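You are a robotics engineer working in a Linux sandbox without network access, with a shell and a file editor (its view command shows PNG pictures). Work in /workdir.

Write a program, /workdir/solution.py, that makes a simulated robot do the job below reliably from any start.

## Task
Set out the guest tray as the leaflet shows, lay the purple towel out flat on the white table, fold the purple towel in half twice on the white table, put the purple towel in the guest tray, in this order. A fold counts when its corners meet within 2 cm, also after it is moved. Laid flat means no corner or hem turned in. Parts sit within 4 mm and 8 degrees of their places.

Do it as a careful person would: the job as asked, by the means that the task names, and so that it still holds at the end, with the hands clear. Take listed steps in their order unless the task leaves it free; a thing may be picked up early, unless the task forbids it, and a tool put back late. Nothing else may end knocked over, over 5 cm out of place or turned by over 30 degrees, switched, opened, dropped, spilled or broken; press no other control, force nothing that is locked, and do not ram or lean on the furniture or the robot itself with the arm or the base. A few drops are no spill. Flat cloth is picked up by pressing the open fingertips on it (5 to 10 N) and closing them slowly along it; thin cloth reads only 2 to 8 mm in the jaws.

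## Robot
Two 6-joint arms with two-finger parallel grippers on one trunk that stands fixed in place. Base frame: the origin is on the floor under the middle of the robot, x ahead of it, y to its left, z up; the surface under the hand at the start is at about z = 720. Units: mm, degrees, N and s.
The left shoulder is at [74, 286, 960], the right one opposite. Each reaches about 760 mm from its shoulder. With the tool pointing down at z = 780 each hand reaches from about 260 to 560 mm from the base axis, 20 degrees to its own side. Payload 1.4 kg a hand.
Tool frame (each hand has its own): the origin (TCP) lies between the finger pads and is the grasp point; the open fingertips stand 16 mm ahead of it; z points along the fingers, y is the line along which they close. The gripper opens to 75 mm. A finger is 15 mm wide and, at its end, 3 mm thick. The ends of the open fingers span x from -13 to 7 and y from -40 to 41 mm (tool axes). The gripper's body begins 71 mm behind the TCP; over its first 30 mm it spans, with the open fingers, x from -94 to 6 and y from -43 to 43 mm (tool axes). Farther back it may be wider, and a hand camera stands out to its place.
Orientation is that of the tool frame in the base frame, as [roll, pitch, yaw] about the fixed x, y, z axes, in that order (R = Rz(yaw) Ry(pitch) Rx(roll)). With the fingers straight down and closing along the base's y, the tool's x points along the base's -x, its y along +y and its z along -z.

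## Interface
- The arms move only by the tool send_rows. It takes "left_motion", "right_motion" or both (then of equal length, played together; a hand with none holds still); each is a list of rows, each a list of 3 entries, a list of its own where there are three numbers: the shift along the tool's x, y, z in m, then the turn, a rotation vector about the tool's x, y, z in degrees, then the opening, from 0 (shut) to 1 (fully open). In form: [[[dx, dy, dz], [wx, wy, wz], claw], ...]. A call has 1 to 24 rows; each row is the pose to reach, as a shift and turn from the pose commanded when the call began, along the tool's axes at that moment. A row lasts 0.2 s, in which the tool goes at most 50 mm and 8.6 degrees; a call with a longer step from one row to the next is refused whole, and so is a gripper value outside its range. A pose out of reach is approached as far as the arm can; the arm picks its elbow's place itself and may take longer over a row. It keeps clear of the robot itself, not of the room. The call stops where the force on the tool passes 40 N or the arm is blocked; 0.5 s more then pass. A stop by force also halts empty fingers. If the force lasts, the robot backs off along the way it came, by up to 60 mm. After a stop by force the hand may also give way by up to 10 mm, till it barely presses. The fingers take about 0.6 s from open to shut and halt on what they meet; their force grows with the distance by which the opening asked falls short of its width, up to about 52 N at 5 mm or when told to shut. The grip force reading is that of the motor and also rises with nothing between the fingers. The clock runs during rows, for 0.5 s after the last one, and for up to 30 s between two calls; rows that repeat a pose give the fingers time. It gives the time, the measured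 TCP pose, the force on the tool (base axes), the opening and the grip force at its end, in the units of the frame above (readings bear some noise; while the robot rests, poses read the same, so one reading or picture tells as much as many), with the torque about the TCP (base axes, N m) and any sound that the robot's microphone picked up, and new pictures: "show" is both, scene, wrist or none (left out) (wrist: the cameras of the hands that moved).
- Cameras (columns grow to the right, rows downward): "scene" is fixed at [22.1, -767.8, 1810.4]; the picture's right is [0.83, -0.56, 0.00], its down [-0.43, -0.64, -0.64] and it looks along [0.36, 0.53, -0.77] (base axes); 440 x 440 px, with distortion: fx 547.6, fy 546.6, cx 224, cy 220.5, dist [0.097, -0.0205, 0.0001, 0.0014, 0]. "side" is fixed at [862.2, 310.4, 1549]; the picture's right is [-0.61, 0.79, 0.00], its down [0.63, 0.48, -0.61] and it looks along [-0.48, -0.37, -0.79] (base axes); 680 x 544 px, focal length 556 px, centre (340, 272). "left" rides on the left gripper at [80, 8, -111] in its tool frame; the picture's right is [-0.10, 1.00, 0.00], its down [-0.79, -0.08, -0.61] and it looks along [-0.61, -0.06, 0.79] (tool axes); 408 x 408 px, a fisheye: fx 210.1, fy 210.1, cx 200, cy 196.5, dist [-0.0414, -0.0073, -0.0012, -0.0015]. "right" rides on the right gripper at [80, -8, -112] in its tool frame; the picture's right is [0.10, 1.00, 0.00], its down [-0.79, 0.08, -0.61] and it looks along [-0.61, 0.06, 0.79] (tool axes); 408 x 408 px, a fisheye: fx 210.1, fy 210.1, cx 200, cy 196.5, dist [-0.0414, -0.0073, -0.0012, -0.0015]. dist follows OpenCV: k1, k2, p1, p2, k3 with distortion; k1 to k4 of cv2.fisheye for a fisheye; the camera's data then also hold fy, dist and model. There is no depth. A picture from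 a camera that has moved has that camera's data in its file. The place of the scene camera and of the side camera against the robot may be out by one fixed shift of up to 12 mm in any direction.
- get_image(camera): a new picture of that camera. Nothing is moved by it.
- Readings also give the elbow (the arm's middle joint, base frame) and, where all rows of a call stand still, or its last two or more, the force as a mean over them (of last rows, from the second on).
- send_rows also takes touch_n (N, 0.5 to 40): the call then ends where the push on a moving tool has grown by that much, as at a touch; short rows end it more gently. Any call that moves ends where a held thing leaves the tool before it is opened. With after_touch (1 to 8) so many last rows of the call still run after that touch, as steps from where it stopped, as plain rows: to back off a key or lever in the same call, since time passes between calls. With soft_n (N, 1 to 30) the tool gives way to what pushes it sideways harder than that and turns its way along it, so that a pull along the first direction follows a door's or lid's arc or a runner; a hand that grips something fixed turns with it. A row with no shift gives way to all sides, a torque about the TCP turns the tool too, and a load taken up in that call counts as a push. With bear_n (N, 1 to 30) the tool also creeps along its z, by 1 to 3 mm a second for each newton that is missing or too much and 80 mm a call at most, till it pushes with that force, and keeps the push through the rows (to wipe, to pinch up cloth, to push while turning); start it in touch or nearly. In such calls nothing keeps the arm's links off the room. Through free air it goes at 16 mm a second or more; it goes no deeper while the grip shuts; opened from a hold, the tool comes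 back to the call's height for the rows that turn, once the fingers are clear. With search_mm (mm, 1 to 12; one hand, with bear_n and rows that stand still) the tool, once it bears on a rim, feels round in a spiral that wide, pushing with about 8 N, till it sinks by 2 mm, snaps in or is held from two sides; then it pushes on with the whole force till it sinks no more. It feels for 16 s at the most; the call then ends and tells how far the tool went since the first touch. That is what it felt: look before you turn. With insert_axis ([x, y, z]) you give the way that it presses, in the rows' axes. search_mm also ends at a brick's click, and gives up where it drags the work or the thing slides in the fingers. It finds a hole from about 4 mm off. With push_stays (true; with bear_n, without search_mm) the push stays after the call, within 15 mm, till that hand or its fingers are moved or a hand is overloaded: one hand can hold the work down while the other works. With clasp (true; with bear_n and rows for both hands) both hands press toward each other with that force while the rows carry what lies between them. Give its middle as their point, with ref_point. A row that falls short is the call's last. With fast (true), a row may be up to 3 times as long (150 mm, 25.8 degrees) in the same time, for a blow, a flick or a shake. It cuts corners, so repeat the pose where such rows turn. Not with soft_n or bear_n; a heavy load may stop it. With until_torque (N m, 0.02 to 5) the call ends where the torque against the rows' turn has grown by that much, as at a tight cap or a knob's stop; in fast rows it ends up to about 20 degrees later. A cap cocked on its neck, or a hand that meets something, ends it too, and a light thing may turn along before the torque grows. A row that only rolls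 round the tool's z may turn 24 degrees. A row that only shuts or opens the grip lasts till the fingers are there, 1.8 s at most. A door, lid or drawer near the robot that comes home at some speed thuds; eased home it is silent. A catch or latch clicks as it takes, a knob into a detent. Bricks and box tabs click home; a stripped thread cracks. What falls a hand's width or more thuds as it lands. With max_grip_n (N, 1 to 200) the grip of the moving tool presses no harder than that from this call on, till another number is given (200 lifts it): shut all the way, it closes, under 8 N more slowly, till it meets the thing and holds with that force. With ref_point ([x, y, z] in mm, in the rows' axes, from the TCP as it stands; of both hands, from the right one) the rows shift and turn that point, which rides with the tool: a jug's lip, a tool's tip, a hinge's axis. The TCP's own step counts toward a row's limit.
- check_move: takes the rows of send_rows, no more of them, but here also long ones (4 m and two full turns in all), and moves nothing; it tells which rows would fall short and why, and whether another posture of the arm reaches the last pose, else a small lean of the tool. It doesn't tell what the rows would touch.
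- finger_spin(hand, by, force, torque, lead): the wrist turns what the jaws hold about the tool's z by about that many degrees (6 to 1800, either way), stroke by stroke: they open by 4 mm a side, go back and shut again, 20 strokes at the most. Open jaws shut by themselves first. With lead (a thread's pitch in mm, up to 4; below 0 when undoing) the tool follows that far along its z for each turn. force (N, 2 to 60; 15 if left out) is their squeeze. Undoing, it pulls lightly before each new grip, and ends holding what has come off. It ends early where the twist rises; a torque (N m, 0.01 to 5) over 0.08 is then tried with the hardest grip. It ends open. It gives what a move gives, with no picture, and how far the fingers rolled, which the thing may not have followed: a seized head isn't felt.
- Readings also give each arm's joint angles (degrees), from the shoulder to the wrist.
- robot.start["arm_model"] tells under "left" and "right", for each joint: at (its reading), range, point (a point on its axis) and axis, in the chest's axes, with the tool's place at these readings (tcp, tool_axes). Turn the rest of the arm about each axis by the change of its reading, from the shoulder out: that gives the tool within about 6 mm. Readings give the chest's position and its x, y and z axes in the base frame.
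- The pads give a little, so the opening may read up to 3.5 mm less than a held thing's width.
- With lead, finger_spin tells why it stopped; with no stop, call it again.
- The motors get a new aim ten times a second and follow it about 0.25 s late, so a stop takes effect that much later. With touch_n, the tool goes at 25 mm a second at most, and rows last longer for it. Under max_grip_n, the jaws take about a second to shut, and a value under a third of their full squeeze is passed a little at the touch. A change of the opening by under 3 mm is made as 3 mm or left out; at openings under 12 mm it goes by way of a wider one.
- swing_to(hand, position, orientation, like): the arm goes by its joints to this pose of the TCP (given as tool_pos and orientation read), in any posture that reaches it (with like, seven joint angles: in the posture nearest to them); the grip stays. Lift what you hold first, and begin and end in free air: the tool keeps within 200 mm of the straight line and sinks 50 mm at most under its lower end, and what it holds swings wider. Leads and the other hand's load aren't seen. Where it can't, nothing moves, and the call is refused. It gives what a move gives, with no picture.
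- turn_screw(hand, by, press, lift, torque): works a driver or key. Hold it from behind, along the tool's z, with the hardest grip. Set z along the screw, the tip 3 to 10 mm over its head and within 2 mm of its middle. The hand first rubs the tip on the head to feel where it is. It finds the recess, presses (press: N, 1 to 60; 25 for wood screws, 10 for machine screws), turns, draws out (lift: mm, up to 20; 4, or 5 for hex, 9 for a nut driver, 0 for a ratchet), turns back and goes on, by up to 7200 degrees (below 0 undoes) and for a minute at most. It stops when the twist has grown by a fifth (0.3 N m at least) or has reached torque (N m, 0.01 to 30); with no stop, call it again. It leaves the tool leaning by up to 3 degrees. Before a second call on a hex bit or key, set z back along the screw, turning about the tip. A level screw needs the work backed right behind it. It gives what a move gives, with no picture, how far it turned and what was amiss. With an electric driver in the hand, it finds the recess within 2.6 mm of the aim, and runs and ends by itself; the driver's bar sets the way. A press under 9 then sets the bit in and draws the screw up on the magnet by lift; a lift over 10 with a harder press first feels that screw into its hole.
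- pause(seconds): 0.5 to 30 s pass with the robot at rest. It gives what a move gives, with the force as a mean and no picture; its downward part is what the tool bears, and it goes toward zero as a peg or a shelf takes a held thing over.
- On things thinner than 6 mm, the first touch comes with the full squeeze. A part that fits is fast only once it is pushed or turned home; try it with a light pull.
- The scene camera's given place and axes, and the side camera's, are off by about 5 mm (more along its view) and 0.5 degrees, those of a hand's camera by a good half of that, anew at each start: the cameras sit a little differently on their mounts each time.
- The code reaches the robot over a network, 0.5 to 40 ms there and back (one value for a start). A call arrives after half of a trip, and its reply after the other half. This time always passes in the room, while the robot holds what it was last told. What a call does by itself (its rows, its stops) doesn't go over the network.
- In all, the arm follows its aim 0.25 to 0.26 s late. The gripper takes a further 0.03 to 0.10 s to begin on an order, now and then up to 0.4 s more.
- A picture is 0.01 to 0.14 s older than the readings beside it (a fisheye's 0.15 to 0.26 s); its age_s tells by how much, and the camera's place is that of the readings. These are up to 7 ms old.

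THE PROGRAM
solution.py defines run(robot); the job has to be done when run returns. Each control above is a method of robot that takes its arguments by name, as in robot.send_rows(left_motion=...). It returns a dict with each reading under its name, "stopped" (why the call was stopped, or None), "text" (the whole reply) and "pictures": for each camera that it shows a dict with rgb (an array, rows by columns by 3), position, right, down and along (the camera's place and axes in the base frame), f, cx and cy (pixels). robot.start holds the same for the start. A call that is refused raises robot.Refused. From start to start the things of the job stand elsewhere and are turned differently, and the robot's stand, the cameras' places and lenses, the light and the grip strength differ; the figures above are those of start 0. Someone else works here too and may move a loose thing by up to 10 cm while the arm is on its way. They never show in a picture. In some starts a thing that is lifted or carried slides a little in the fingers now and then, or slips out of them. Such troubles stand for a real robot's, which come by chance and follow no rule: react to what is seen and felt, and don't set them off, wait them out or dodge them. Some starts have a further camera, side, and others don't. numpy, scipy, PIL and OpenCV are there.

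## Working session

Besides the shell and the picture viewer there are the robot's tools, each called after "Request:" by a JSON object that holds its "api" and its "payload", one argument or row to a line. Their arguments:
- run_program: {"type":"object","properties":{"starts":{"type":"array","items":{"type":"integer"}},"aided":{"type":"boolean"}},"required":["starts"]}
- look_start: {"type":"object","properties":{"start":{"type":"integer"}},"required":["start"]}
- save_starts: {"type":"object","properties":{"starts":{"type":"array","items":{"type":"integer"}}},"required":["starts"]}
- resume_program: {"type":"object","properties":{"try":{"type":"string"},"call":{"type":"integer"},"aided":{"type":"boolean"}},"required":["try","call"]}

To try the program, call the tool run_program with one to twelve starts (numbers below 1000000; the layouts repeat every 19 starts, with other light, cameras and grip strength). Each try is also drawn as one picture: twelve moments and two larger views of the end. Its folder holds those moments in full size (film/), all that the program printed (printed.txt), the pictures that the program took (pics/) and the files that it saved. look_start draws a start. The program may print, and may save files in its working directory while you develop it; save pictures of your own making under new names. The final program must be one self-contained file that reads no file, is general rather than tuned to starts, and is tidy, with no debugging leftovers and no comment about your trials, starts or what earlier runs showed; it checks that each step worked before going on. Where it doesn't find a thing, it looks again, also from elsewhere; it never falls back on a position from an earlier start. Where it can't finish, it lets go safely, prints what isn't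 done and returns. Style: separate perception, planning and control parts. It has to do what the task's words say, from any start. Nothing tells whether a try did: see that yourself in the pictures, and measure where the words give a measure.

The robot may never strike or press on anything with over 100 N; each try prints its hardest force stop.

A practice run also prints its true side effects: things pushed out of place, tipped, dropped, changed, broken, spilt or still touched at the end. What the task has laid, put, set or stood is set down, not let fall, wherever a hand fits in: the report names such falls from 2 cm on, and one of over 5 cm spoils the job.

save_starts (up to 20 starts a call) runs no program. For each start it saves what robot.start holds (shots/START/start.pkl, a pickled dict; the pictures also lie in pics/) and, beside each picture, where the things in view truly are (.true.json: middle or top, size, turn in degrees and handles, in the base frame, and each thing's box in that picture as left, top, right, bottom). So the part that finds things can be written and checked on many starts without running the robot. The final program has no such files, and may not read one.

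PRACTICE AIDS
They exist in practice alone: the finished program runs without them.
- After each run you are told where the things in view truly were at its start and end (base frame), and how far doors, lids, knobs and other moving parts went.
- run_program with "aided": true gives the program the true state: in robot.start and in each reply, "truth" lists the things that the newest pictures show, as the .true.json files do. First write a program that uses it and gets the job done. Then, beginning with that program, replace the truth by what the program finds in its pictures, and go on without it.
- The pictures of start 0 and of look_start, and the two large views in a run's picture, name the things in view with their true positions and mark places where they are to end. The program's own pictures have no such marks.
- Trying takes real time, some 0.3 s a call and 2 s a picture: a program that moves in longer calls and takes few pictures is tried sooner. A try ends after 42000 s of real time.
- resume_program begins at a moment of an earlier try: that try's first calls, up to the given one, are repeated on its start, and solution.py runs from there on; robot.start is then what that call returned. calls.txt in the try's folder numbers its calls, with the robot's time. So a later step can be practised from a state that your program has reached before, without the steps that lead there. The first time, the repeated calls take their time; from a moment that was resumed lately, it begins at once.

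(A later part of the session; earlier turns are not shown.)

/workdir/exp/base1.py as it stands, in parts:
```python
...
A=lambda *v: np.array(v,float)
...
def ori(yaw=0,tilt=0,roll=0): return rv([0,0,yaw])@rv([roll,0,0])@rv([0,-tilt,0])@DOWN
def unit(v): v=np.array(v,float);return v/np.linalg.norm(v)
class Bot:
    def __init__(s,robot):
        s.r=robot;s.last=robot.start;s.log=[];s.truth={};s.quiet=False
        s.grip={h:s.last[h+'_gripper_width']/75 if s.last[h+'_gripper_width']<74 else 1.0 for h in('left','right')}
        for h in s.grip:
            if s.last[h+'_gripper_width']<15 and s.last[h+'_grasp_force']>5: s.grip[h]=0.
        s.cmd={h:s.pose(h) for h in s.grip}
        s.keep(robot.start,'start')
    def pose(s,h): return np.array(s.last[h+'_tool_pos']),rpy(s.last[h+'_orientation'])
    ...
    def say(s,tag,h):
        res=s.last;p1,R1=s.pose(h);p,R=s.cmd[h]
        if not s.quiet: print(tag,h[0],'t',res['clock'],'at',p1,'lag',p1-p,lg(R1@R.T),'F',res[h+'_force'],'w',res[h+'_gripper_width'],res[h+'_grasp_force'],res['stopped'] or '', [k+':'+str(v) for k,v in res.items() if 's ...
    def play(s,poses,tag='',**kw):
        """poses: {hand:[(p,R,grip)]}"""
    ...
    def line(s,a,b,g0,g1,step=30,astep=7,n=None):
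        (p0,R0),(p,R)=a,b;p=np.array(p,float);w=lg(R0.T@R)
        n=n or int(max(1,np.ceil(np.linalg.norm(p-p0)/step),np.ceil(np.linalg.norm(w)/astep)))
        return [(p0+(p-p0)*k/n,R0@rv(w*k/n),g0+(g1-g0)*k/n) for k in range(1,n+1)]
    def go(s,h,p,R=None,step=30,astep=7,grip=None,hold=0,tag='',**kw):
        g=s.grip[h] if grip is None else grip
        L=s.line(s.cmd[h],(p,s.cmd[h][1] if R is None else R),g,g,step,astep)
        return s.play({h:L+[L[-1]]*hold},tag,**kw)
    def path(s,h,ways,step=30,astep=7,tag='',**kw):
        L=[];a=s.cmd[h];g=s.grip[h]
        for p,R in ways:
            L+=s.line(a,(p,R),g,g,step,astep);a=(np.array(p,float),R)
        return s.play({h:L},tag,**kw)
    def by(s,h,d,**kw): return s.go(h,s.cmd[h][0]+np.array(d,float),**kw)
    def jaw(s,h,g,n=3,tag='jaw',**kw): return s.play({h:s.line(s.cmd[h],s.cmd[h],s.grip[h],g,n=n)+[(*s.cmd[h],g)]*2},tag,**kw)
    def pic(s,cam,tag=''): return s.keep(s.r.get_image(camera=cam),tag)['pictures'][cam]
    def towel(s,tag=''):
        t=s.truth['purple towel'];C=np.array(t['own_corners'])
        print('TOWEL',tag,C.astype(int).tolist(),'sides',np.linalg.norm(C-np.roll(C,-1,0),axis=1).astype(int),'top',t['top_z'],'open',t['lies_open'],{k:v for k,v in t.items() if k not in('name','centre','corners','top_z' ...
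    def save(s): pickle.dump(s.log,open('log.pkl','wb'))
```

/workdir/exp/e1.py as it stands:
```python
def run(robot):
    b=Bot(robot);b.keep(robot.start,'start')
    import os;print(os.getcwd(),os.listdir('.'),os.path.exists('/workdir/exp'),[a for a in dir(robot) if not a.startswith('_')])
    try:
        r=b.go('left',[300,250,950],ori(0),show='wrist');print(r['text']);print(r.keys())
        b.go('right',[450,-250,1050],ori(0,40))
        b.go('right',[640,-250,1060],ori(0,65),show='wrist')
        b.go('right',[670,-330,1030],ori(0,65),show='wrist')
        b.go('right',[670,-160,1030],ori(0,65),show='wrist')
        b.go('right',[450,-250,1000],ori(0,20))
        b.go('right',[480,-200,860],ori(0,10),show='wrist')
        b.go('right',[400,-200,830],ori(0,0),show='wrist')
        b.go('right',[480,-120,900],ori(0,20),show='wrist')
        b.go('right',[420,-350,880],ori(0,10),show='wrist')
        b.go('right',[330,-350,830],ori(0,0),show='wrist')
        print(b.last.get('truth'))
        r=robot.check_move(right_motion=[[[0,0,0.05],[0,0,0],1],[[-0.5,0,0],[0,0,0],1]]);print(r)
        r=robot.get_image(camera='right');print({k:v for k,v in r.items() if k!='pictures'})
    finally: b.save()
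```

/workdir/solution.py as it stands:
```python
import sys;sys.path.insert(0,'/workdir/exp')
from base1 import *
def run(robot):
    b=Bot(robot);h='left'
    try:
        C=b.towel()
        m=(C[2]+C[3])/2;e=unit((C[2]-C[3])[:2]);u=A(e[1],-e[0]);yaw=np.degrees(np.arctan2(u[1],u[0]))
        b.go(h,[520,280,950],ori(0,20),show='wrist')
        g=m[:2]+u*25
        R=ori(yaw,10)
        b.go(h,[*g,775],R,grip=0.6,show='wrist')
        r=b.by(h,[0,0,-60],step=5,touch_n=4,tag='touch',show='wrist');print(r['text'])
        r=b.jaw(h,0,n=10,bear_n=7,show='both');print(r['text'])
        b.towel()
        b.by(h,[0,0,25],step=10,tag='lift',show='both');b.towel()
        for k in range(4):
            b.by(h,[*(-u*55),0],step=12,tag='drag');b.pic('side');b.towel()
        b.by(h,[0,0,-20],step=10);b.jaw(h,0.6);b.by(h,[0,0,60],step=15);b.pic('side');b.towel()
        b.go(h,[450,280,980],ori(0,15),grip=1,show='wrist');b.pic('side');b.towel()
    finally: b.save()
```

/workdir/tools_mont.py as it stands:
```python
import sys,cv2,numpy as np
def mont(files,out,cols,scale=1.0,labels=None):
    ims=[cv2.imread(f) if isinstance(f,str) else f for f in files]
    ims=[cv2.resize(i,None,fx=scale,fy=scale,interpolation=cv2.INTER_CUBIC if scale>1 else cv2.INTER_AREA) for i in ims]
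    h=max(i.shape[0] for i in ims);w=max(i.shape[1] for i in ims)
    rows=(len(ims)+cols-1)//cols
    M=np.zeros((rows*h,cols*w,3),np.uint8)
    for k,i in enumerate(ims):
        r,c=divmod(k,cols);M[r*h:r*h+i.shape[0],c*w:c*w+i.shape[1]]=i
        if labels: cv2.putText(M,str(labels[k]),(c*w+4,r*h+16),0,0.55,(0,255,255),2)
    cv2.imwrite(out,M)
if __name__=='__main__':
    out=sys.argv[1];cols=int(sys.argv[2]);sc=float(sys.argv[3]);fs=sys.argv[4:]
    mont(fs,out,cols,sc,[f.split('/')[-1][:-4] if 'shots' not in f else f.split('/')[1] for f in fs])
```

```bash
cd /workdir; grep " t " runs/003_start0/printed.txt | head -5; ls runs/003_start0/pics/*.png | tr '\n' ' '; cat > lastrun.py <<'E'
import sys,glob,os
from tools_mont import mont
# usage: lastrun.py run cams cols scale [from to]
r=sys.argv[1]; d=sorted(glob.glob('runs/*'))[int(r)] if r.startswith('-') else glob.glob(f'runs/{r}_*')[0]
fs=sorted(f for f in glob.glob(d+'/pics/*.png') if any(f.endswith(c+'.png') for c in sys.argv[2].split(',')))
if len(sys.argv)>5:
    a=sys.argv[5]
    fs=eval('fs['+a+']') if ':' in a else [fs[int(i)] for i in a.split(',')]
print(d,len(fs))
mont(fs,'tmp/a.png',int(sys.argv[3]),float(sys.argv[4]),[os.path.basename(f)[:-4] for f in fs])
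E
python3 lastrun.py -1 side,left 4 0.75 2:
```

```text
 l t 3.0 at [520.  278.8 952.7] lag [ 0.  -1.2  2.7] [0.3 0.1 0.5] F [-0.6, 0.0, -0.4] w 75.1 0.1  []
 l t 4.8 at [487.  272.1 781.9] lag [ 1.9 -1.5  6.9] [-0.  -0.6 -0.5] F [0.2, -0.7, -0.1] w 44.9 0.0  []
touch l t 7.6 at [487.8 273.2 739.7] lag [0. 0. 0.] [0. 0. 0.] F [0.1, -0.2, 1.1] w 44.9 0.1 stopped in row 12 (left hand): the force on the tool changed by as much as was asked; the commanded pose now lies on the row's line, as far along as the tool got []
jaw l t 13.0 at [496.9 274.  737.5] lag [0. 0. 0.] [0. 0. 0.] F [-2.6, 0.2, 8.4] w 3.8 51.8  []
lift l t 14.1 at [496.  274.2 739.4] lag [ -0.9   0.2 -23.1] [0.  0.2 0. ] F [1.4, 0.3, 0.6] w 3.8 52.2  []
runs/003_start0/pics/000_left.png runs/003_start0/pics/000_right.png runs/003_start0/pics/000_scene.png runs/003_start0/pics/000_side.png runs/003_start0/pics/001_left.png runs/003_start0/pics/002_left.png runs/003_start0/pics/003_left.png runs/003_start0/pics/005_left.png runs/003_start0/pics/005_scene.png runs/003_start0/pics/006_left.png runs/003_start0/pics/006_scene.png runs/003_start0/pics/008_side.png runs/003_start0/pics/010_side.png runs/003_start0/pics/012_side.png runs/003_start0/pics/015_side.png runs/003_start0/pics/019_side.png runs/003_start0/pics/020_left.png runs/003_start0/pics/022_side.png runs/003_start0 12
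```

View /workdir/tmp/a.png

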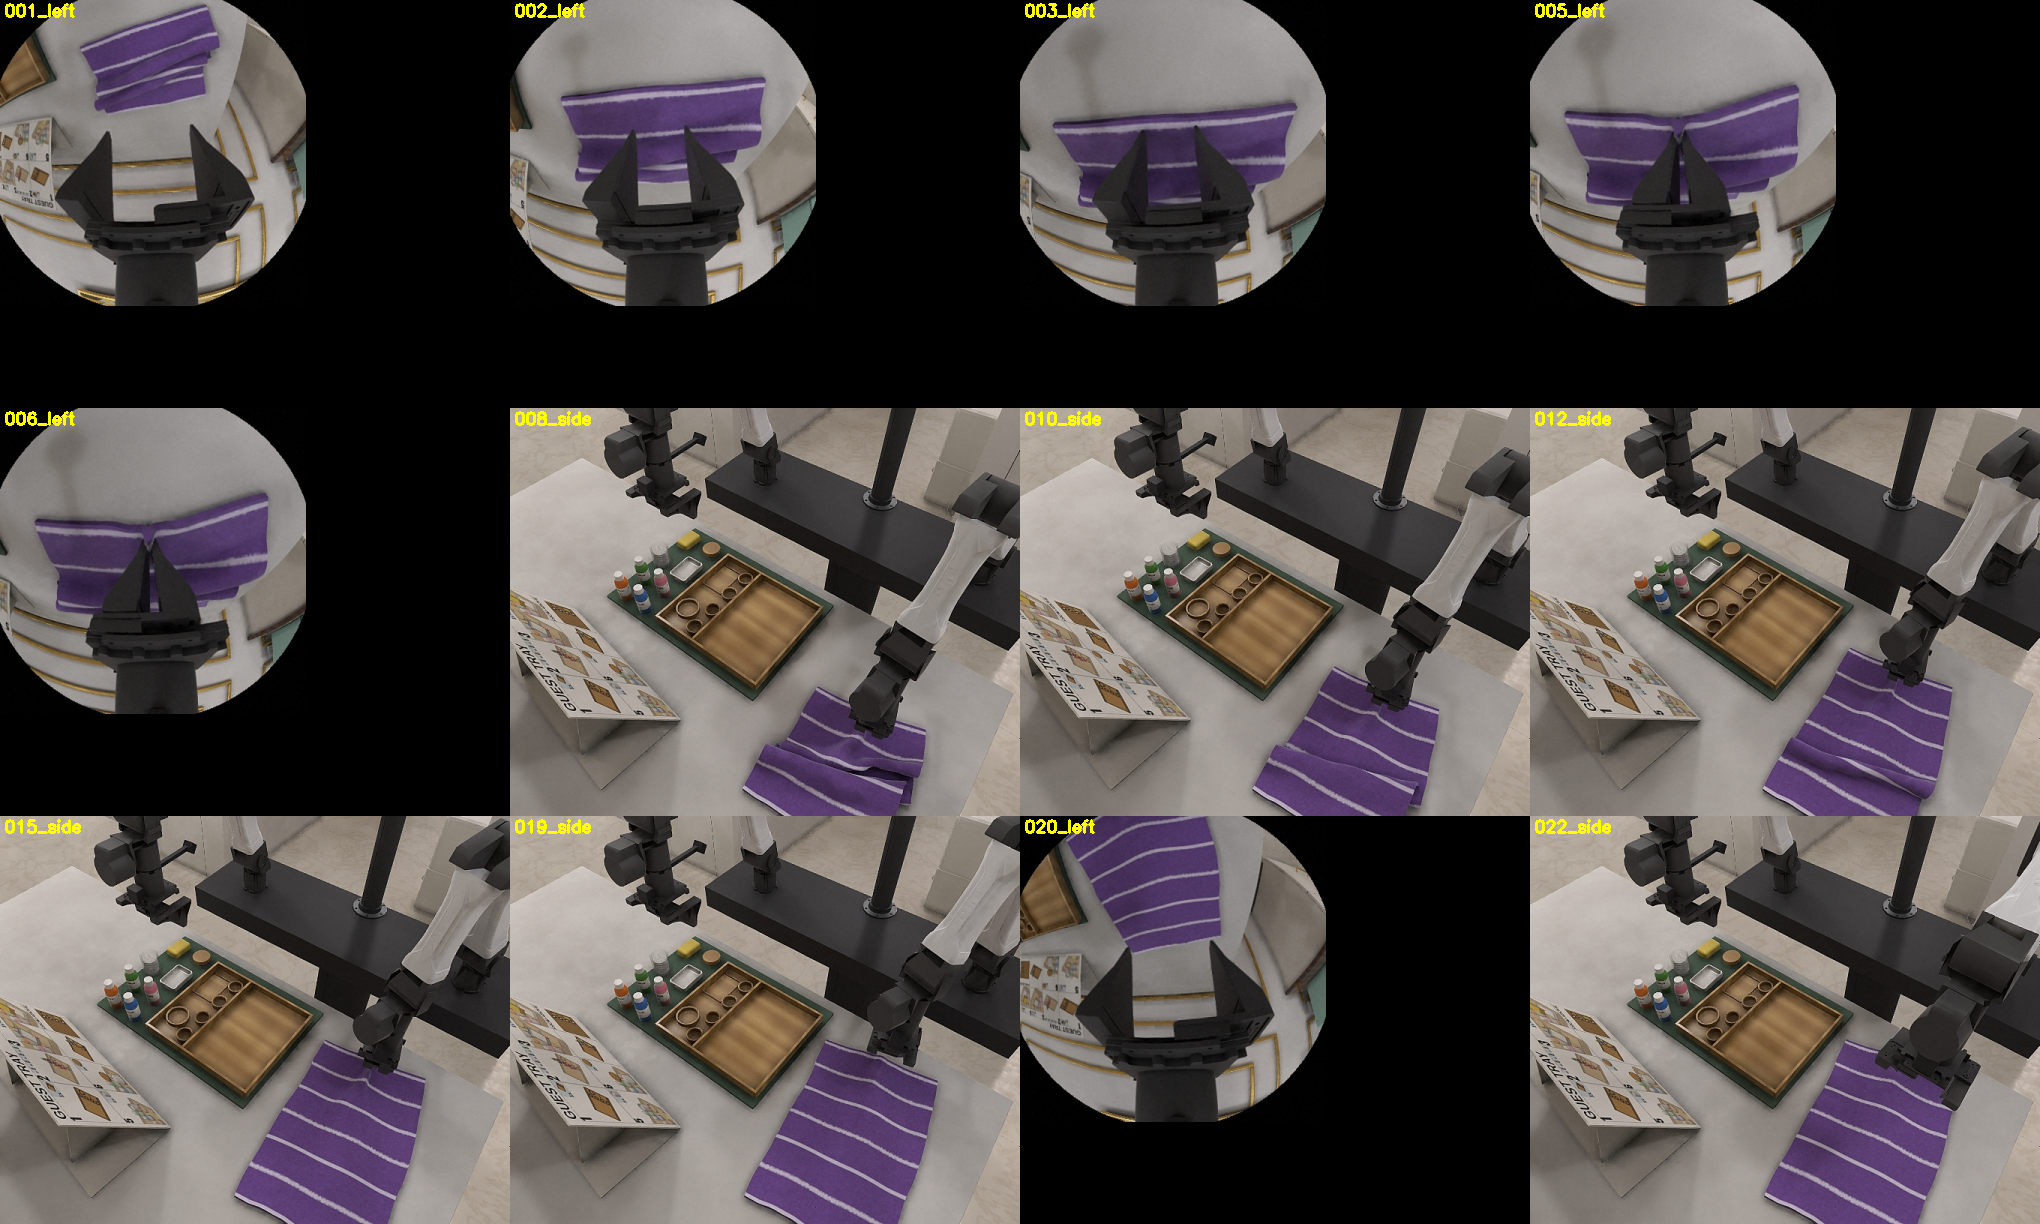

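```bash
cd /workdir
python3 - <<'E'
import re
s=open('exp/base1.py').read()
s=s.replace("if not s.quiet: print(tag,h[0],'t',res['clock'],","if not s.quiet: print(tag,h[0],'#',len(s.log)-1,'t',res['clock'],'wall',int(wall()-T0),")
s=s.replace("res['stopped'] or ''","(res['stopped'] or '')[:60]")
s=s.replace("class Bot:","import os\ndef wall():\n    open('.t','w').write('x');return os.stat('.t').st_mtime\nT0=wall()\nclass Bot:")
s+='''
    def sync(s,h): s.cmd[h]=s.pose(h)
    def settle(s,h,p,R=None,tol=2.5,n=2,tag='settle'):
        for k in range(n):
            e=np.array(p)-s.pose(h)[0]
            if np.linalg.norm(e)<tol: break
            s.by(h,e,tag=tag)
    def pinch(s,h,g,R,op=0.6,force=7,n=7,z=720,shift=None,show=None):
        s.go(h,[*g,z+34],R,grip=op,tag='over');s.settle(h,[*g,z+32],n=1)
        s.by(h,[0,0,-30],step=5,touch_n=3,tag='touch')
        a=s.cmd[h];b=(a[0]+(A(*shift,0) if shift is not None else 0),a[1])
        L=[(*a,op)]*2+s.line(a,b,op,0,n=n)+[(*b,0)]*2
        s.play({h:L},'close',bear_n=force,**({'show':show} if show else {}))
        s.cmd[h]=(s.cmd[h][0]+s.cmd[h][1][:,2]*15,R)
'''
open('exp/base1.py','w').write(s)
E
cat > exp/e3.py <<'E'
import sys;sys.path.insert(0,'/workdir/exp')
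from base1 import *
def frame(C):
    near=(C[2]+C[3])[:2]/2;far=(C[0]+C[1])[:2]/2;u=unit(far-near);return near,far,u,np.degrees(np.arctan2(u[1],u[0]))
def run(robot):
    b=Bot(robot);h='left';v=int(os.getcwd().split('start')[-1])//19
    def obs(tag=''): b.pic('right');return b.towel(tag)
    try:
        C=b.towel()
        b.go(h,[420,280,900],ori(0,10))
        b.go('right',[420,-40,900],ori(70,45))
        m=(C[2]+C[3])/2;e=unit((C[2]-C[3])[:2]);u=A(e[1],-e[0]);yaw=np.degrees(np.arctan2(u[1],u[0]))
        if v==0 or v==3:
            R=ori(yaw+90)
            b.pinch(h,m[:2]+u*(8 if v==0 else 3),R,op=0.7 if v==0 else 0.5,show='wrist');obs('pinched')
            b.go(h,[*m[:2],775],step=15,tag='lift',show='wrist');obs()
            b.go(h,[270,270,790],ori(90),step=20,tag='drag',show='wrist');obs()
            b.go(h,[270,270,900],ori(90),step=20,tag='up',show='wrist');obs()
            b.go(h,[270,270,980],ori(90),step=20,tag='up',show='wrist');C=obs()
            near,far,u,yaw=frame(C)
            b.go(h,[*(far-u*130),900],ori(90+yaw),step=20,tag='fold',show='wrist');obs()
            b.go(h,[*(far-u*20),790],ori(90+yaw),step=20,tag='fold',show='wrist');obs()
            b.go(h,[*(far),745],ori(90+yaw),step=15,tag='fold',show='wrist');obs()
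            b.jaw(h,0.5,show='wrist');obs()
            b.by(h,[10,0,70],step=20,show='wrist');obs()
        else:
            b.pinch(h,m[:2]+u*15,ori(yaw,10),op=0.5);obs('pinched')
            b.go(h,[*m[:2],750],step=15,tag='lift')
            b.go(h,[255,260,750],ori(0,5),step=20,tag='drag',show='wrist');C=obs()
            near,far,u,yaw=frame(C)
            if v==1:
                b.jaw(h,0.6);b.by(h,[0,0,50]);C=obs('flat');near,far,u,yaw=frame(C)
                c=(near+far)/2
                b.go(h,[*c,790],ori(yaw+90))
                b.pinch(h,c,ori(yaw+90),op=0.8,show='wrist');obs('pinched')
                b.go(h,[*c,840],step=20,tag='lift',show='wrist');obs()
                b.go(h,[*c,960],step=20,tag='lift',show='wrist');obs()
                b.go(h,[*(c-u*30),900],step=15,tag='lay');obs()
                b.go(h,[*(c-u*100),810],step=15,tag='lay');obs()
                b.go(h,[*(c-u*190),750],step=15,tag='lay');obs()
                b.jaw(h,0.6);b.by(h,[-10,0,70],step=20,show='wrist');obs()
            else:
                b.go(h,[290,260,880],ori(0,10),step=20,tag='up',show='wrist');obs()
                b.go(h,[290,260,980],ori(0,10),step=20,tag='up',show='wrist');C=obs()
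                near,far,u,yaw=frame(C)
                b.go(h,[*(far-u*130),900],ori(yaw,0),step=20,tag='fold',show='wrist');obs()
                b.go(h,[*(far-u*20),790],ori(yaw,0),step=20,tag='fold',show='wrist');obs()
                b.go(h,[*(far),745],ori(yaw,0),step=15,tag='fold',show='wrist');obs()
                b.jaw(h,0.5,show='wrist');obs()
                b.by(h,[10,0,70],step=20,show='wrist');obs()
        b.go(h,[480,270,930],ori(0,10),grip=1,show='wrist');obs()
    finally: b.save()
E
cp exp/e3.py solution.py
```

```text
(no output)
```

Request:
{"api": "run_program", "payload": {
  "starts": [0,19,38,57],
  "aided": true
}}

```text
start 0: the program ran to its end; ended at 33 s after 27 calls; force stops 0; side effects: none; picture: runs/004_start0/film.png
truly, at the start (base frame, mm): small shampoo bottle middle [465.0, -385.0, 770.0], turned -83.0 degrees; small conditioner bottle middle [530.0, -315.0, 770.0], turned -84.0 degrees; small body wash bottle middle [530.0, -385.0, 770.0], turned -97.0 degrees; small lotion bottle middle [465.0, -315.0, 770.0], turned -97.0 degrees; china soap dish middle [375.0, -323.0, 736.0], turned -88.0 degrees; guest soap middle [290.0, -395.0, 739.0], turned -92.0 degrees; cotton pad jar middle [387.0, -403.0, 756.0], turned -90.0 degrees; wooden jar lid middle [278.0, -320.0, 737.0], turned -88.0 degrees; purple towel middle [584.0, 277.0, 733.0], its own corners [[713.0, 147.0, 727.0], [669.0, 414.0, 723.0], [427.0, 391.0, 725.0], [495.0, 143.0, 723.0]], 53% lying open; white table top [615.0, -260.0, 720.0], turned -90.0 degrees; guest tray top [405.0, -55.0, 734.0], turned -90.0 degrees; green work board middle [395.0, -190.0, 724.0], turned -90.0 degrees; bamboo guest tray middle [405.0, -112.0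, 741.0], turned -90.0 degrees; guest tray leaflet middle [755.0, -262.0, 853.0], turned -97.0 degrees
truly, at the end (base frame, mm): small shampoo bottle middle [465.0, -385.0, 770.0], turned -83.0 degrees; small conditioner bottle middle [530.0, -315.0, 770.0], turned -84.0 degrees; small body wash bottle middle [530.0, -385.0, 770.0], turned -97.0 degrees; small lotion bottle middle [465.0, -315.0, 770.0], turned -97.0 degrees; china soap dish middle [375.0, -323.0, 736.0], turned -88.0 degrees; guest soap middle [290.0, -395.0, 739.0], turned -92.0 degrees; cotton pad jar middle [387.0, -403.0, 756.0], turned -90.0 degrees; wooden jar lid middle [278.0, -320.0, 737.0], turned -88.0 degrees; purple towel middle [402.0, 259.0, 733.0], its own corners [[502.0, 121.0, 727.0], [498.0, 390.0, 723.0], [456.0, 353.0, 728.0], [402.0, 308.0, 734.0]], 44% lying open; white table top [615.0, -260.0, 720.0], turned -90.0 degrees; guest tray top [405.0, -55.0, 734.0], turned -90.0 degrees; bamboo guest tray middle [405.0, -112.0, 741.0], turned -90.0 degrees; green work board middle [395.0, -190.0, 724.0], turned -90.0 degrees; guest tray leaflet middle [755.0, -262.0, 853.0], turned -97.0 degrees
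0, 723]] sides [270 247 251 228] top 762.0 open 0.55 
lift l # 8 t 15.6 wall 111 at [457.9 268.1 785.6] lag [-3.1  1.1 10.6] [ 0.1 -2.9 -0.3] F [3.0, 0.3, -1.0] w 3.5 17.6  []
TOWEL  [[713, 147, 727], [669, 414, 723], [407, 385, 730], [439, 160, 723]] sides [270 263 227 274] top 782.0 open 0.59 
drag l # 10 t 18.2 wall 149 at [269.8 271.2 793.2] lag [-0.2  1.2  3.2] [ 0.3 -2.9  0.4] F [0.9, -0.4, 0.2] w 3.5 17.0  []
TOWEL  [[657, 130, 727], [660, 399, 723], [247, 394, 734], [242, 166, 723]] sides [269 413 228 416] top 789.0 open 0.94 
up l # 12 t 19.9 wall 174 at [257.1 270.3 899.4] lag [-12.9   0.3  -0.6] [ 0.3 -2.2  0.3] F [0.8, 0.8, -0.8] w 3.5 17.9  []
TOWEL  [[584, 124, 727], [585, 396, 723], [210, 375, 821], [243, 266, 788]] sides [272 388 118 374] top 894.0 open 0.72 
up l # 14 t 21.3 wall 192 at [253.6 270.5 979.2] lag [-16.4   0.5  -0.8] [ 0.3 -2.1  0.1] F [-0.3, -0.8, -1.9] w 3.5 17.5  []
TOWEL  [[502, 121, 727], [498, 390, 723], [260, 384, 898], [237, 289, 874]] sides [269 295 100 346] top 974.0 open 0.55 
fold l # 16 t 23.2 wall 217 at [360.8 295.6 909.2] lag [-15.5   0.2   9.2] [ 0.4 -2.2  0.3] F [-1.7, 0.3, 0.3] w 3.5 17.4  []
TOWEL  [[502, 121, 727], [498, 390, 723], [427, 307, 790], [342, 325, 804]] sides [269 128  88 270] top 904.0 open 0.46 
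fold l # 18 t 25.4 wall 248 at [470.4 262.7 809.1] lag [-10.6   1.1  19.1] [ 0.2 -2.3 -0.2] F [-2.4, 0.2, -0.5] w 3.5 17.6  []
TOWEL  [[502, 121, 727], [498, 390, 723], [454, 351, 728], [395, 305, 742]] sides [269  59  76 213] top 804.0 open 0.45 
fold l # 20 t 26.8 wall 269 at [491.2 256.5 763.1] lag [-8.8  1.  18.1] [ 0.1 -2.1 -0.2] F [-1.5, 0.1, -0.4] w 3.5 17.3  []
TOWEL  [[502, 121, 727], [498, 390, 723], [456, 353, 728], [405, 309, 734]] sides [269  56  67 211] top 765.0 open 0.43 
jaw l # 22 t 28.5 wall 292 at [496.1 256.3 763.1] lag [-3.9  0.8 18.1] [ 0.1 -3.1 -0.2] F [-0.2, 0.8, 0.3] w 37.4 0.0  []
TOWEL  [[502, 121, 727], [498, 390, 723], [456, 353, 728], [403, 308, 734]] sides [269  56  69 211] top 766.0 open 0.44 
 l # 24 t 29.9 wall 307 at [500.7 256.4 822.7] lag [-9.3  0.9  7.7] [ 0.1 -2.1 -0.2] F [-0.4, -0.1, -1.0] w 37.4 0.0  []
TOWEL  [[502, 121, 727], [498, 390, 723], [456, 353, 728], [402, 308, 734]] sides [269  56  70 212] top 764.0 open 0.44 
 l # 26 t 32.8 wall 320 at [469.2 271.5 938.8] lag [-10.8   1.5   8.8] [ 0.5 -2.6  0.3] F [1.5, 1.2, 0.5] w 75.1 0.1  []
TOWEL  [[502, 121, 727], [498, 390, 723], [456, 353, 728], [402, 308, 734]] sides [269  56  70 212] top 764.0 open 0.44

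start 19: the program ran to its end; ended at 50 s after 34 calls; force stops 0; side effects: none; picture: runs/004_start19/film.png
truly, at the start (base frame, mm): small shampoo bottle middle [465.0, -385.0, 770.0], turned -83.0 degrees; small conditioner bottle middle [530.0, -315.0, 770.0], turned -84.0 degrees; small body wash bottle middle [530.0, -385.0, 770.0], turned -97.0 degrees; small lotion bottle middle [465.0, -315.0, 770.0], turned -97.0 degrees; china soap dish middle [375.0, -323.0, 736.0], turned -88.0 degrees; guest soap middle [290.0, -395.0, 739.0], turned -92.0 degrees; cotton pad jar middle [387.0, -403.0, 756.0], turned -90.0 degrees; wooden jar lid middle [278.0, -320.0, 737.0], turned -88.0 degrees; purple towel middle [584.0, 277.0, 733.0], its own corners [[713.0, 147.0, 727.0], [669.0, 414.0, 723.0], [427.0, 391.0, 725.0], [495.0, 143.0, 723.0]], 53% lying open; white table top [615.0, -260.0, 720.0], turned -90.0 degrees; guest tray top [405.0, -55.0, 734.0], turned -90.0 degrees; green work board middle [395.0, -190.0, 724.0], turned -90.0 degrees; bamboo guest tray middle [405.0, -112.0, 741.0], turned -90.0 degrees; guest tray leaflet middle [755.0, -262.0, 853.0], turned -97.0 degrees
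truly, at the end (base frame, mm): small shampoo bottle middle [465.0, -385.0, 770.0], turned -83.0 degrees; small conditioner bottle middle [530.0, -315.0, 770.0], turned -84.0 degrees; small body wash bottle middle [530.0, -385.0, 770.0], turned -97.0 degrees; small lotion bottle middle [465.0, -315.0, 770.0], turned -97.0 degrees; china soap dish middle [375.0, -323.0, 736.0], turned -88.0 degrees; guest soap middle [290.0, -395.0, 739.0], turned -92.0 degrees; cotton pad jar middle [387.0, -403.0, 756.0], turned -90.0 degrees; wooden jar lid middle [278.0, -320.0, 737.0], turned -88.0 degrees; purple towel middle [427.0, 266.0, 737.0], its own corners [[560.0, 214.0, 727.0], [515.0, 359.0, 723.0], [486.0, 367.0, 723.0], [490.0, 190.0, 723.0]], 31% lying open; white table top [615.0, -260.0, 720.0], turned -90.0 degrees; guest tray top [405.0, -55.0, 734.0], turned -90.0 degrees; bamboo guest tray middle [405.0, -112.0, 741.0], turned -90.0 degrees; green work board middle [395.0, -190.0, 724.0], turned -90.0 degrees; guest tray leaflet middle [755.0, -262.0, 853.0], turned -97.0 degrees
 0.4 -0.4  0.7] F [-0.5, 0.4, -0.6] w 44.8 0.0  []
over l # 15 t 28.6 wall 222 at [592.9 281.  765.1] lag [0. 0. 0.] [0. 0. 0.] F [2.0, -0.6, 0.2] w 60.0 0.0  []
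settle l # 16 t 29.3 wall 232 at [576.1 277.  748.6] lag [ 5.1  3.8 -3.4] [-0.2 -1.   0.4] F [2.9, -0.7, 0.6] w 60.0 0.6  []
touch l # 17 t 30.6 wall 253 at [571.  277.3 743.1] lag [0. 0. 0.] [0. 0. 0.] F [0.1, 0.0, 1.8] w 60.0 0.1 stopped in row 4 (left hand): the force on the tool changed  []
close l # 18 t 34.4 wall 318 at [580.6 276.1 741.4] lag [0. 0. 0.] [0. 0. 0.] F [-2.0, 1.8, 7.7] w 11.6 49.3  []
TOWEL pinched [[713, 152, 727], [672, 406, 723], [432, 371, 725], [479, 154, 723]] sides [257 242 222 234] top 760.0 open 0.49 
lift l # 20 t 36.1 wall 353 at [554.9 274.  816.7] lag [0. 0. 0.] [0. 0. 0.] F [0.1, 1.0, -1.4] w 10.8 45.9  []
TOWEL  [[673, 179, 725], [628, 381, 723], [453, 391, 723], [517, 153, 723]] sides [206 175 246 158] top 834.0 open 0.34 
lift l # 22 t 37.7 wall 379 at [565.9 273.7 913.8] lag [0. 0. 0.] [0. 0. 0.] F [0.2, 0.5, -0.5] w 10.8 45.3  []
TOWEL  [[617, 223, 751], [605, 372, 792], [528, 370, 769], [571, 213, 770]] sides [155  80 162  50] top 933.0 open 0.16 
lay l # 24 t 38.6 wall 395 at [540.9 271.4 888.1] lag [ -0.2  -0.  -11.9] [-0.1  0.9 -0. ] F [3.5, 0.5, 0.2] w 10.8 45.5  []
TOWEL  [[603, 223, 723], [576, 365, 754], [504, 364, 730], [534, 205, 733]] sides [147  75 161  72] top 896.0 open 0.17 
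lay l # 26 t 40.8 wall 428 at [468.6 266.6 802.3] lag [-2.6 -0.6 -7.7] [-0.1  1.3 -0. ] F [2.1, -0.7, -1.1] w 10.8 45.2  []
TOWEL  [[603, 228, 728], [552, 358, 723], [498, 368, 723], [520, 203, 723]] sides [139  54 166  86] top 820.0 open 0.24 
lay l # 28 t 42.9 wall 465 at [391.5 261.  750.4] lag [10.2 -0.8  0.4] [-0.1 -1.6  0. ] F [2.1, -0.1, 3.0] w 10.8 45.9  []
TOWEL  [[561, 214, 727], [517, 356, 723], [487, 366, 723], [492, 191, 723]] sides [148  31 175  72] top 770.0 open 0.29 
jaw l # 30 t 45.0 wall 494 at [382.2 261.  747.7] lag [ 0.9 -0.8 -2.3] [-0.1 -0.1  0.1] F [0.3, 0.5, 0.1] w 45.2 0.0  []
 l # 31 t 46.4 wall 509 at [365.5 261.  810.3] lag [-5.8 -0.8 -9.7] [-0.1  1.4  0.1] F [-0.3, -0.5, -1.4] w 45.2 0.1  []
TOWEL  [[560, 214, 727], [515, 359, 723], [486, 367, 723], [490, 190, 723]] sides [151  30 177  74] top 767.0 open 0.31 
 l # 33 t 49.7 wall 522 at [477.9 270.9 926.9] lag [-2.1  0.9 -3.1] [0.3 0.3 1.1] F [-2.7, 1.1, 0.2] w 75.2 0.0  []
TOWEL  [[560, 214, 727], [515, 359, 723], [486, 367, 723], [490, 190, 723]] sides [151  30 177  74] top 767.0 open 0.31

start 38: the program ran to its end; ended at 35 s after 26 calls; force stops 0; side effects: none; picture: runs/004_start38/film.png
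truly, at the start (base frame, mm): small shampoo bottle middle [465.0, -385.0, 770.0], turned -83.0 degrees; small conditioner bottle middle [530.0, -315.0, 770.0], turned -84.0 degrees; small body wash bottle middle [530.0, -385.0, 770.0], turned -97.0 degrees; small lotion bottle middle [465.0, -315.0, 770.0], turned -97.0 degrees; china soap dish middle [375.0, -323.0, 736.0], turned -88.0 degrees; guest soap middle [290.0, -395.0, 739.0], turned -92.0 degrees; cotton pad jar middle [387.0, -403.0, 756.0], turned -90.0 degrees; wooden jar lid middle [278.0, -320.0, 737.0], turned -88.0 degrees; purple towel middle [584.0, 277.0, 733.0], its own corners [[713.0, 147.0, 727.0], [669.0, 414.0, 723.0], [427.0, 391.0, 725.0], [495.0, 143.0, 723.0]], 53% lying open; white table top [615.0, -260.0, 720.0], turned -90.0 degrees; guest tray top [405.0, -55.0, 734.0], turned -90.0 degrees; green work board middle [395.0, -190.0, 724.0], turned -90.0 degrees; bamboo guest tray middle [405.0, -112.0, 741.0], turned -90.0 degrees
truly, at the end (base frame, mm): small shampoo bottle middle [465.0, -385.0, 770.0], turned -83.0 degrees; small conditioner bottle middle [530.0, -315.0, 770.0], turned -84.0 degrees; small body wash bottle middle [530.0, -385.0, 770.0], turned -97.0 degrees; small lotion bottle middle [465.0, -315.0, 770.0], turned -97.0 degrees; china soap dish middle [375.0, -323.0, 736.0], turned -88.0 degrees; guest soap middle [290.0, -395.0, 739.0], turned -92.0 degrees; cotton pad jar middle [387.0, -403.0, 756.0], turned -90.0 degrees; wooden jar lid middle [278.0, -320.0, 737.0], turned -88.0 degrees; purple towel middle [492.0, 275.0, 735.0], its own corners [[593.0, 135.0, 727.0], [573.0, 405.0, 723.0], [459.0, 347.0, 736.0], [471.0, 259.0, 747.0]], 42%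 lying open; white table top [615.0, -260.0, 720.0], turned -90.0 degrees; guest tray top [405.0, -55.0, 734.0], turned -90.0 degrees; bamboo guest tray middle [405.0, -112.0, 741.0], turned -90.0 degrees; green work board middle [395.0, -190.0, 724.0], turned -90.0 degrees; guest tray leaflet middle [755.0, -262.0, 853.0], turned -97.0 degrees
 l # 6 t 17.4 wall 161 at [484.1 270.9 737.3] lag [0. 0. 0.] [0. 0. 0.] F [-3.7, 0.3, 8.7] w 4.7 7.9  []
TOWEL pinched [[713, 147, 727], [669, 414, 723], [421, 376, 725], [488, 152, 723]] sides [270 250 233 225] top 763.0 open 0.54 
lift l # 8 t 18.6 wall 181 at [459.1 268.8 743.2] lag [-1.9  1.8 -6.8] [-0.1  0.1 -0.1] F [3.5, -0.4, -2.1] w 4.7 7.5  []
drag l # 9 t 21.1 wall 219 at [278.9 261.9 746. ] lag [23.9  1.9 -4. ] [ 0.3 -0.7  2.7] F [1.1, -0.7, -0.1] w 4.3 6.5  []
TOWEL  [[695, 141, 727], [676, 410, 723], [265, 383, 726], [279, 137, 723]] sides [269 411 246 416] top 735.0 open 0.97 
up l # 11 t 23.1 wall 246 at [307.3 260.1 873.2] lag [17.3  0.1 -6.8] [-0.1 -0.2  2.1] F [0.4, -0.8, -1.1] w 4.3 6.8  []
TOWEL  [[678, 137, 727], [658, 411, 723], [254, 339, 777], [313, 260, 734]] sides [274 413 107 385] top 862.0 open 0.79 
up l # 13 t 24.6 wall 267 at [307.6 261.6 972.4] lag [17.6  1.6 -7.6] [-0.   0.1  2.1] F [0.0, 0.0, -1.2] w 4.3 7.2  []
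TOWEL  [[593, 135, 727], [573, 405, 723], [221, 301, 873], [294, 279, 837]] sides [270 396  84 349] top 961.0 open 0.59 
fold l # 15 t 27.2 wall 298 at [469.5 283.4 901.6] lag [16.3  5.4  1.6] [ 0.5 -0.7  2.1] F [-4.0, -0.1, -0.3] w 4.3 6.7  []
TOWEL  [[593, 135, 727], [573, 405, 723], [442, 333, 776], [418, 255, 775]] sides [270 158  81 217] top 888.0 open 0.44 
fold l # 17 t 29.0 wall 320 at [546.7 282.2 837.6] lag [0. 0. 0.] [0. 0. 0.] F [-1.5, -0.5, 0.5] w 4.3 6.6  []
TOWEL  [[593, 135, 727], [573, 405, 723], [467, 337, 763], [470, 258, 743]] sides [270 132  81 174] top 827.0 open 0.41 
fold l # 19 t 30.0 wall 334 at [549.2 281.5 827.8] lag [0. 0. 0.] [0. 0. 0.] F [-1.0, -0.2, -0.3] w 4.3 6.2  []
TOWEL  [[593, 135, 727], [573, 405, 723], [468, 339, 756], [469, 257, 741]] sides [270 128  83 174] top 813.0 open 0.41 
jaw l # 21 t 32.1 wall 358 at [543.5 282.1 819.5] lag [-5.7  0.6 -8.3] [ 0.1  1.9 -0.1] F [0.7, -0.5, -0.3] w 37.4 0.0  []
TOWEL  [[593, 135, 727], [573, 405, 723], [459, 347, 736], [471, 259, 747]] sides [270 128  89 175] top 779.0 open 0.42 
 l # 23 t 32.9 wall 362 at [541.9 282.2 824. ] lag [0. 0. 0.] [0. 0. 0.] F [-0.1, 1.3, 1.0] w 37.4 0.0  []
TOWEL  [[593, 135, 727], [573, 405, 723], [459, 347, 736], [471, 259, 747]] sides [270 128  89 175] top 779.0 open 0.42 
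 l # 25 t 34.5 wall 370 at [482.4 273.6 931. ] lag [2.4 3.6 1. ] [-0.3 -0.4 -0.2] F [1.8, 0.7, -1.0] w 74.9 0.0  []
TOWEL  [[593, 135, 727], [573, 405, 723], [459, 347, 736], [471, 259, 747]] sides [270 128  89 175] top 779.0 open 0.42

start 57: the program ran to its end; ended at 39 s after 27 calls; force stops 0; side effects: none; picture: runs/004_start57/film.png
truly, at the start (base frame, mm): small shampoo bottle middle [465.0, -385.0, 770.0], turned -83.0 degrees; small conditioner bottle middle [530.0, -315.0, 770.0], turned -84.0 degrees; small body wash bottle middle [530.0, -385.0, 770.0], turned -97.0 degrees; small lotion bottle middle [465.0, -315.0, 770.0], turned -97.0 degrees; china soap dish middle [375.0, -323.0, 736.0], turned -88.0 degrees; guest soap middle [290.0, -395.0, 739.0], turned -92.0 degrees; cotton pad jar middle [387.0, -403.0, 756.0], turned -90.0 degrees; wooden jar lid middle [278.0, -320.0, 737.0], turned -88.0 degrees; purple towel middle [584.0, 277.0, 733.0], its own corners [[713.0, 147.0, 727.0], [669.0, 414.0, 723.0], [427.0, 391.0, 725.0], [495.0, 143.0, 723.0]], 53% lying open; white table top [615.0, -260.0, 720.0], turned -90.0 degrees; guest tray top [405.0, -55.0, 734.0], turned -90.0 degrees; bamboo guest tray middle [405.0, -112.0, 741.0], turned -90.0 degrees; green work board middle [395.0, -190.0, 724.0], turned -90.0 degrees
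truly, at the end (base frame, mm): small shampoo bottle middle [465.0, -385.0, 770.0], turned -83.0 degrees; small conditioner bottle middle [530.0, -315.0, 770.0], turned -84.0 degrees; small body wash bottle middle [530.0, -385.0, 770.0], turned -97.0 degrees; small lotion bottle middle [465.0, -315.0, 770.0], turned -97.0 degrees; china soap dish middle [375.0, -323.0, 736.0], turned -88.0 degrees; guest soap middle [290.0, -395.0, 739.0], turned -92.0 degrees; cotton pad jar middle [387.0, -403.0, 756.0], turned -90.0 degrees; wooden jar lid middle [278.0, -320.0, 737.0], turned -88.0 degrees; purple towel middle [582.0, 275.0, 732.0], its own corners [[713.0, 147.0, 727.0], [669.0, 414.0, 723.0], [426.0, 392.0, 725.0], [495.0, 133.0, 723.0]], 56% lying open; white table top [615.0, -260.0, 720.0], turned -90.0 degrees; guest tray top [405.0, -55.0, 734.0], turned -90.0 degrees; bamboo guest tray middle [405.0, -112.0, 741.0], turned -90.0 degrees; green work board middle [395.0, -190.0, 724.0], turned -90.0 degrees; guest tray leaflet middle [755.0, -262.0, 853.0], turned -97.0 degrees
], [496, 142, 723]] sides [270 243 259 217] top 763.0 open 0.54 
lift l # 8 t 21.7 wall 185 at [451.3 267.1 768.6] lag [0. 0. 0.] [0. 0. 0.] F [1.7, 0.0, -0.4] w 0.0 39.9 stopped in row 4 (left hand): the held thing left the tool;  []
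TOWEL  [[713, 147, 727], [669, 414, 723], [426, 392, 725], [495, 133, 723]] sides [270 244 268 218] top 762.0 open 0.56 
drag l # 10 t 24.3 wall 195 at [272.5 268.8 790.2] lag [ 2.5 -1.2  0.2] [-0.1  0.1  0.3] F [0.5, -0.4, -0.9] w 0.0 40.1  []
TOWEL  [[713, 147, 727], [669, 414, 723], [426, 392, 725], [495, 133, 723]] sides [270 244 268 218] top 762.0 open 0.56 
up l # 12 t 26.0 wall 203 at [267.5 268.3 896.3] lag [-2.5 -1.7 -3.7] [-0.1  0.7  0.1] F [1.2, 0.0, -1.0] w 0.0 40.1  []
TOWEL  [[713, 147, 727], [669, 414, 723], [426, 392, 725], [495, 133, 723]] sides [270 244 268 218] top 762.0 open 0.56 
up l # 14 t 27.4 wall 210 at [269.3 269.1 976.5] lag [-0.7 -0.9 -3.5] [-0.1  0.7  0.2] F [0.2, -1.7, -1.1] w 0.0 40.4  []
TOWEL  [[713, 147, 727], [669, 414, 723], [426, 392, 725], [495, 133, 723]] sides [270 244 268 218] top 762.0 open 0.56 
fold l # 16 t 31.1 wall 224 at [558.4 271.2 904.2] lag [-3.   0.8  4.2] [-0.1 -0.1 -0.4] F [-2.7, 0.2, -0.5] w 0.0 40.1  []
TOWEL  [[713, 147, 727], [669, 414, 723], [426, 392, 725], [495, 133, 723]] sides [270 244 268 218] top 762.0 open 0.56 
fold l # 18 t 31.9 wall 229 at [566.6 271.6 901.5] lag [0. 0. 0.] [0. 0. 0.] F [0.6, 0.4, 0.7] w 0.0 40.2  []
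TOWEL  [[713, 147, 727], [669, 414, 723], [426, 392, 725], [495, 133, 723]] sides [270 244 268 218] top 762.0 open 0.56 
fold l # 20 t 32.8 wall 234 at [576.1 272.5 877.8] lag [0. 0. 0.] [0. 0. 0.] F [1.4, 0.3, 0.6] w 0.0 39.9  []
TOWEL  [[713, 147, 727], [669, 414, 723], [426, 392, 725], [495, 133, 723]] sides [270 244 268 218] top 762.0 open 0.56 
jaw l # 22 t 34.6 wall 241 at [576.6 272.5 876.4] lag [ 0.5  0.  -1.4] [-0.   0.1 -0. ] F [0.0, -0.6, 0.6] w 37.9 0.0  []
TOWEL  [[713, 147, 727], [669, 414, 723], [426, 392, 725], [495, 133, 723]] sides [270 244 268 218] top 762.0 open 0.56 
 l # 24 t 35.3 wall 245 at [576.8 272.4 876.8] lag [0. 0. 0.] [0. 0. 0.] F [1.9, 0.1, 0.8] w 37.9 0.1  []
TOWEL  [[713, 147, 727], [669, 414, 723], [426, 392, 725], [495, 133, 723]] sides [270 244 268 218] top 762.0 open 0.56 
 l # 26 t 38.7 wall 258 at [481.5 271.  928. ] lag [ 1.5  1.  -2. ] [0.3 0.7 1.1] F [1.5, 0.3, -0.9] w 74.9 0.0  []
TOWEL  [[713, 147, 727], [669, 414, 723], [426, 392, 725], [495, 133, 723]] sides [270 244 268 218] top 762.0 open 0.56
```

```bash
cd /workdir; for s in 0 19 38 57; do stat -c '%y' runs/004_start$s/pics/000_left.png runs/004_start$s/log.pkl; done; grep " l # " runs/004_start0/printed.txt | head -7;  grep " l # " runs/004_start38/printed.txt | head -6; python3 - <<'E'
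import glob,cv2
from tools_mont import mont
fs=sorted(glob.glob('runs/004_start0/pics/*right.png'))[1:]
ims=[cv2.rotate(cv2.imread(f),cv2.ROTATE_180)[170:408,50:360] for f in fs]
fs=sorted(glob.glob('runs/004_start0/pics/*left.png'))[1:6]
ims+=[cv2.imread(f)[30:268,50:360] for f in fs]
mont(ims,'tmp/a.png',4,1.2)
E
```

```text
1970-01-01 00:00:00.000000000 +0000
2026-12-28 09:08:22.506877320 +0000
1970-01-01 00:00:00.000000000 +0000
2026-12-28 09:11:43.666885805 +0000
1970-01-01 00:00:00.000000000 +0000
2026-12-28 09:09:13.862879486 +0000
1970-01-01 00:00:00.000000000 +0000
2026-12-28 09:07:19.730874673 +0000
 l # 1 t 2.6 wall 7 at [416.1 277.4 902.3] lag [-3.9 -2.6  2.3] [0.5 0.6 0.3] F [-0.6, 0.1, -0.4] w 75.1 0.1  []
over l # 3 t 9.3 wall 29 at [471.1 271.2 761.3] lag [2.4 2.1 7.3] [ 0.4 -0.7 -0.7] F [0.9, 0.4, -0.1] w 53.1 0.0  []
settle l # 4 t 10.0 wall 32 at [468.3 270.  751.5] lag [2.  3.  6.8] [ 0.5 -0.9 -0.4] F [0.4, 0.1, -0.1] w 53.1 0.0  []
touch l # 5 t 11.6 wall 47 at [470.1 270.7 735.1] lag [0. 0. 0.] [0. 0. 0.] F [-0.5, -0.5, 1.0] w 53.1 0.1 stopped in row 5 (left hand): the force on the tool changed  []
close l # 6 t 14.3 wall 90 at [480.4 269.6 735.9] lag [0. 0. 0.] [0. 0. 0.] F [0.4, 0.5, 2.3] w 8.1 0.3 stopped in row 8 (left hand): the held thing left the tool;  []
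lift l # 8 t 15.6 wall 111 at [457.9 268.1 785.6] lag [-3.1  1.1 10.6] [ 0.1 -2.9 -0.3] F [3.0, 0.3, -1.0] w 3.5 17.6  []
drag l # 10 t 18.2 wall 149 at [269.8 271.2 793.2] lag [-0.2  1.2  3.2] [ 0.3 -2.9  0.4] F [0.9, -0.4, 0.2] w 3.5 17.0  []
 l # 1 t 2.6 wall 7 at [415.9 279.3 901.2] lag [-4.1 -0.7  1.2] [0.4 0.4 0.1] F [-0.5, -0.3, 0.1] w 74.9 0.0  []
over l # 3 t 7.2 wall 23 at [471.3 271.  758.4] lag [-4.2  0.   4.4] [-0.   0.5 -0.8] F [-2.5, 0.4, 0.5] w 37.8 0.0  []
settle l # 4 t 8.2 wall 26 at [476.5 270.5 750.3] lag [-3.1 -0.4  2.7] [-0.2  0.4 -0.6] F [0.7, -1.0, -0.9] w 37.8 0.0  []
touch l # 5 t 9.7 wall 41 at [479.8 270.2 739.3] lag [0. 0. 0.] [0. 0. 0.] F [-0.7, -1.4, 2.1] w 37.1 0.0 stopped in row 5 (left hand): the force on the tool changed  []
close l # 6 t 17.4 wall 161 at [484.1 270.9 737.3] lag [0. 0. 0.] [0. 0. 0.] F [-3.7, 0.3, 8.7] w 4.7 7.9  []
lift l # 8 t 18.6 wall 181 at [459.1 268.8 743.2] lag [-1.9  1.8 -6.8] [-0.1  0.1 -0.1] F [3.5, -0.4, -2.1] w 4.7 7.5  []
```

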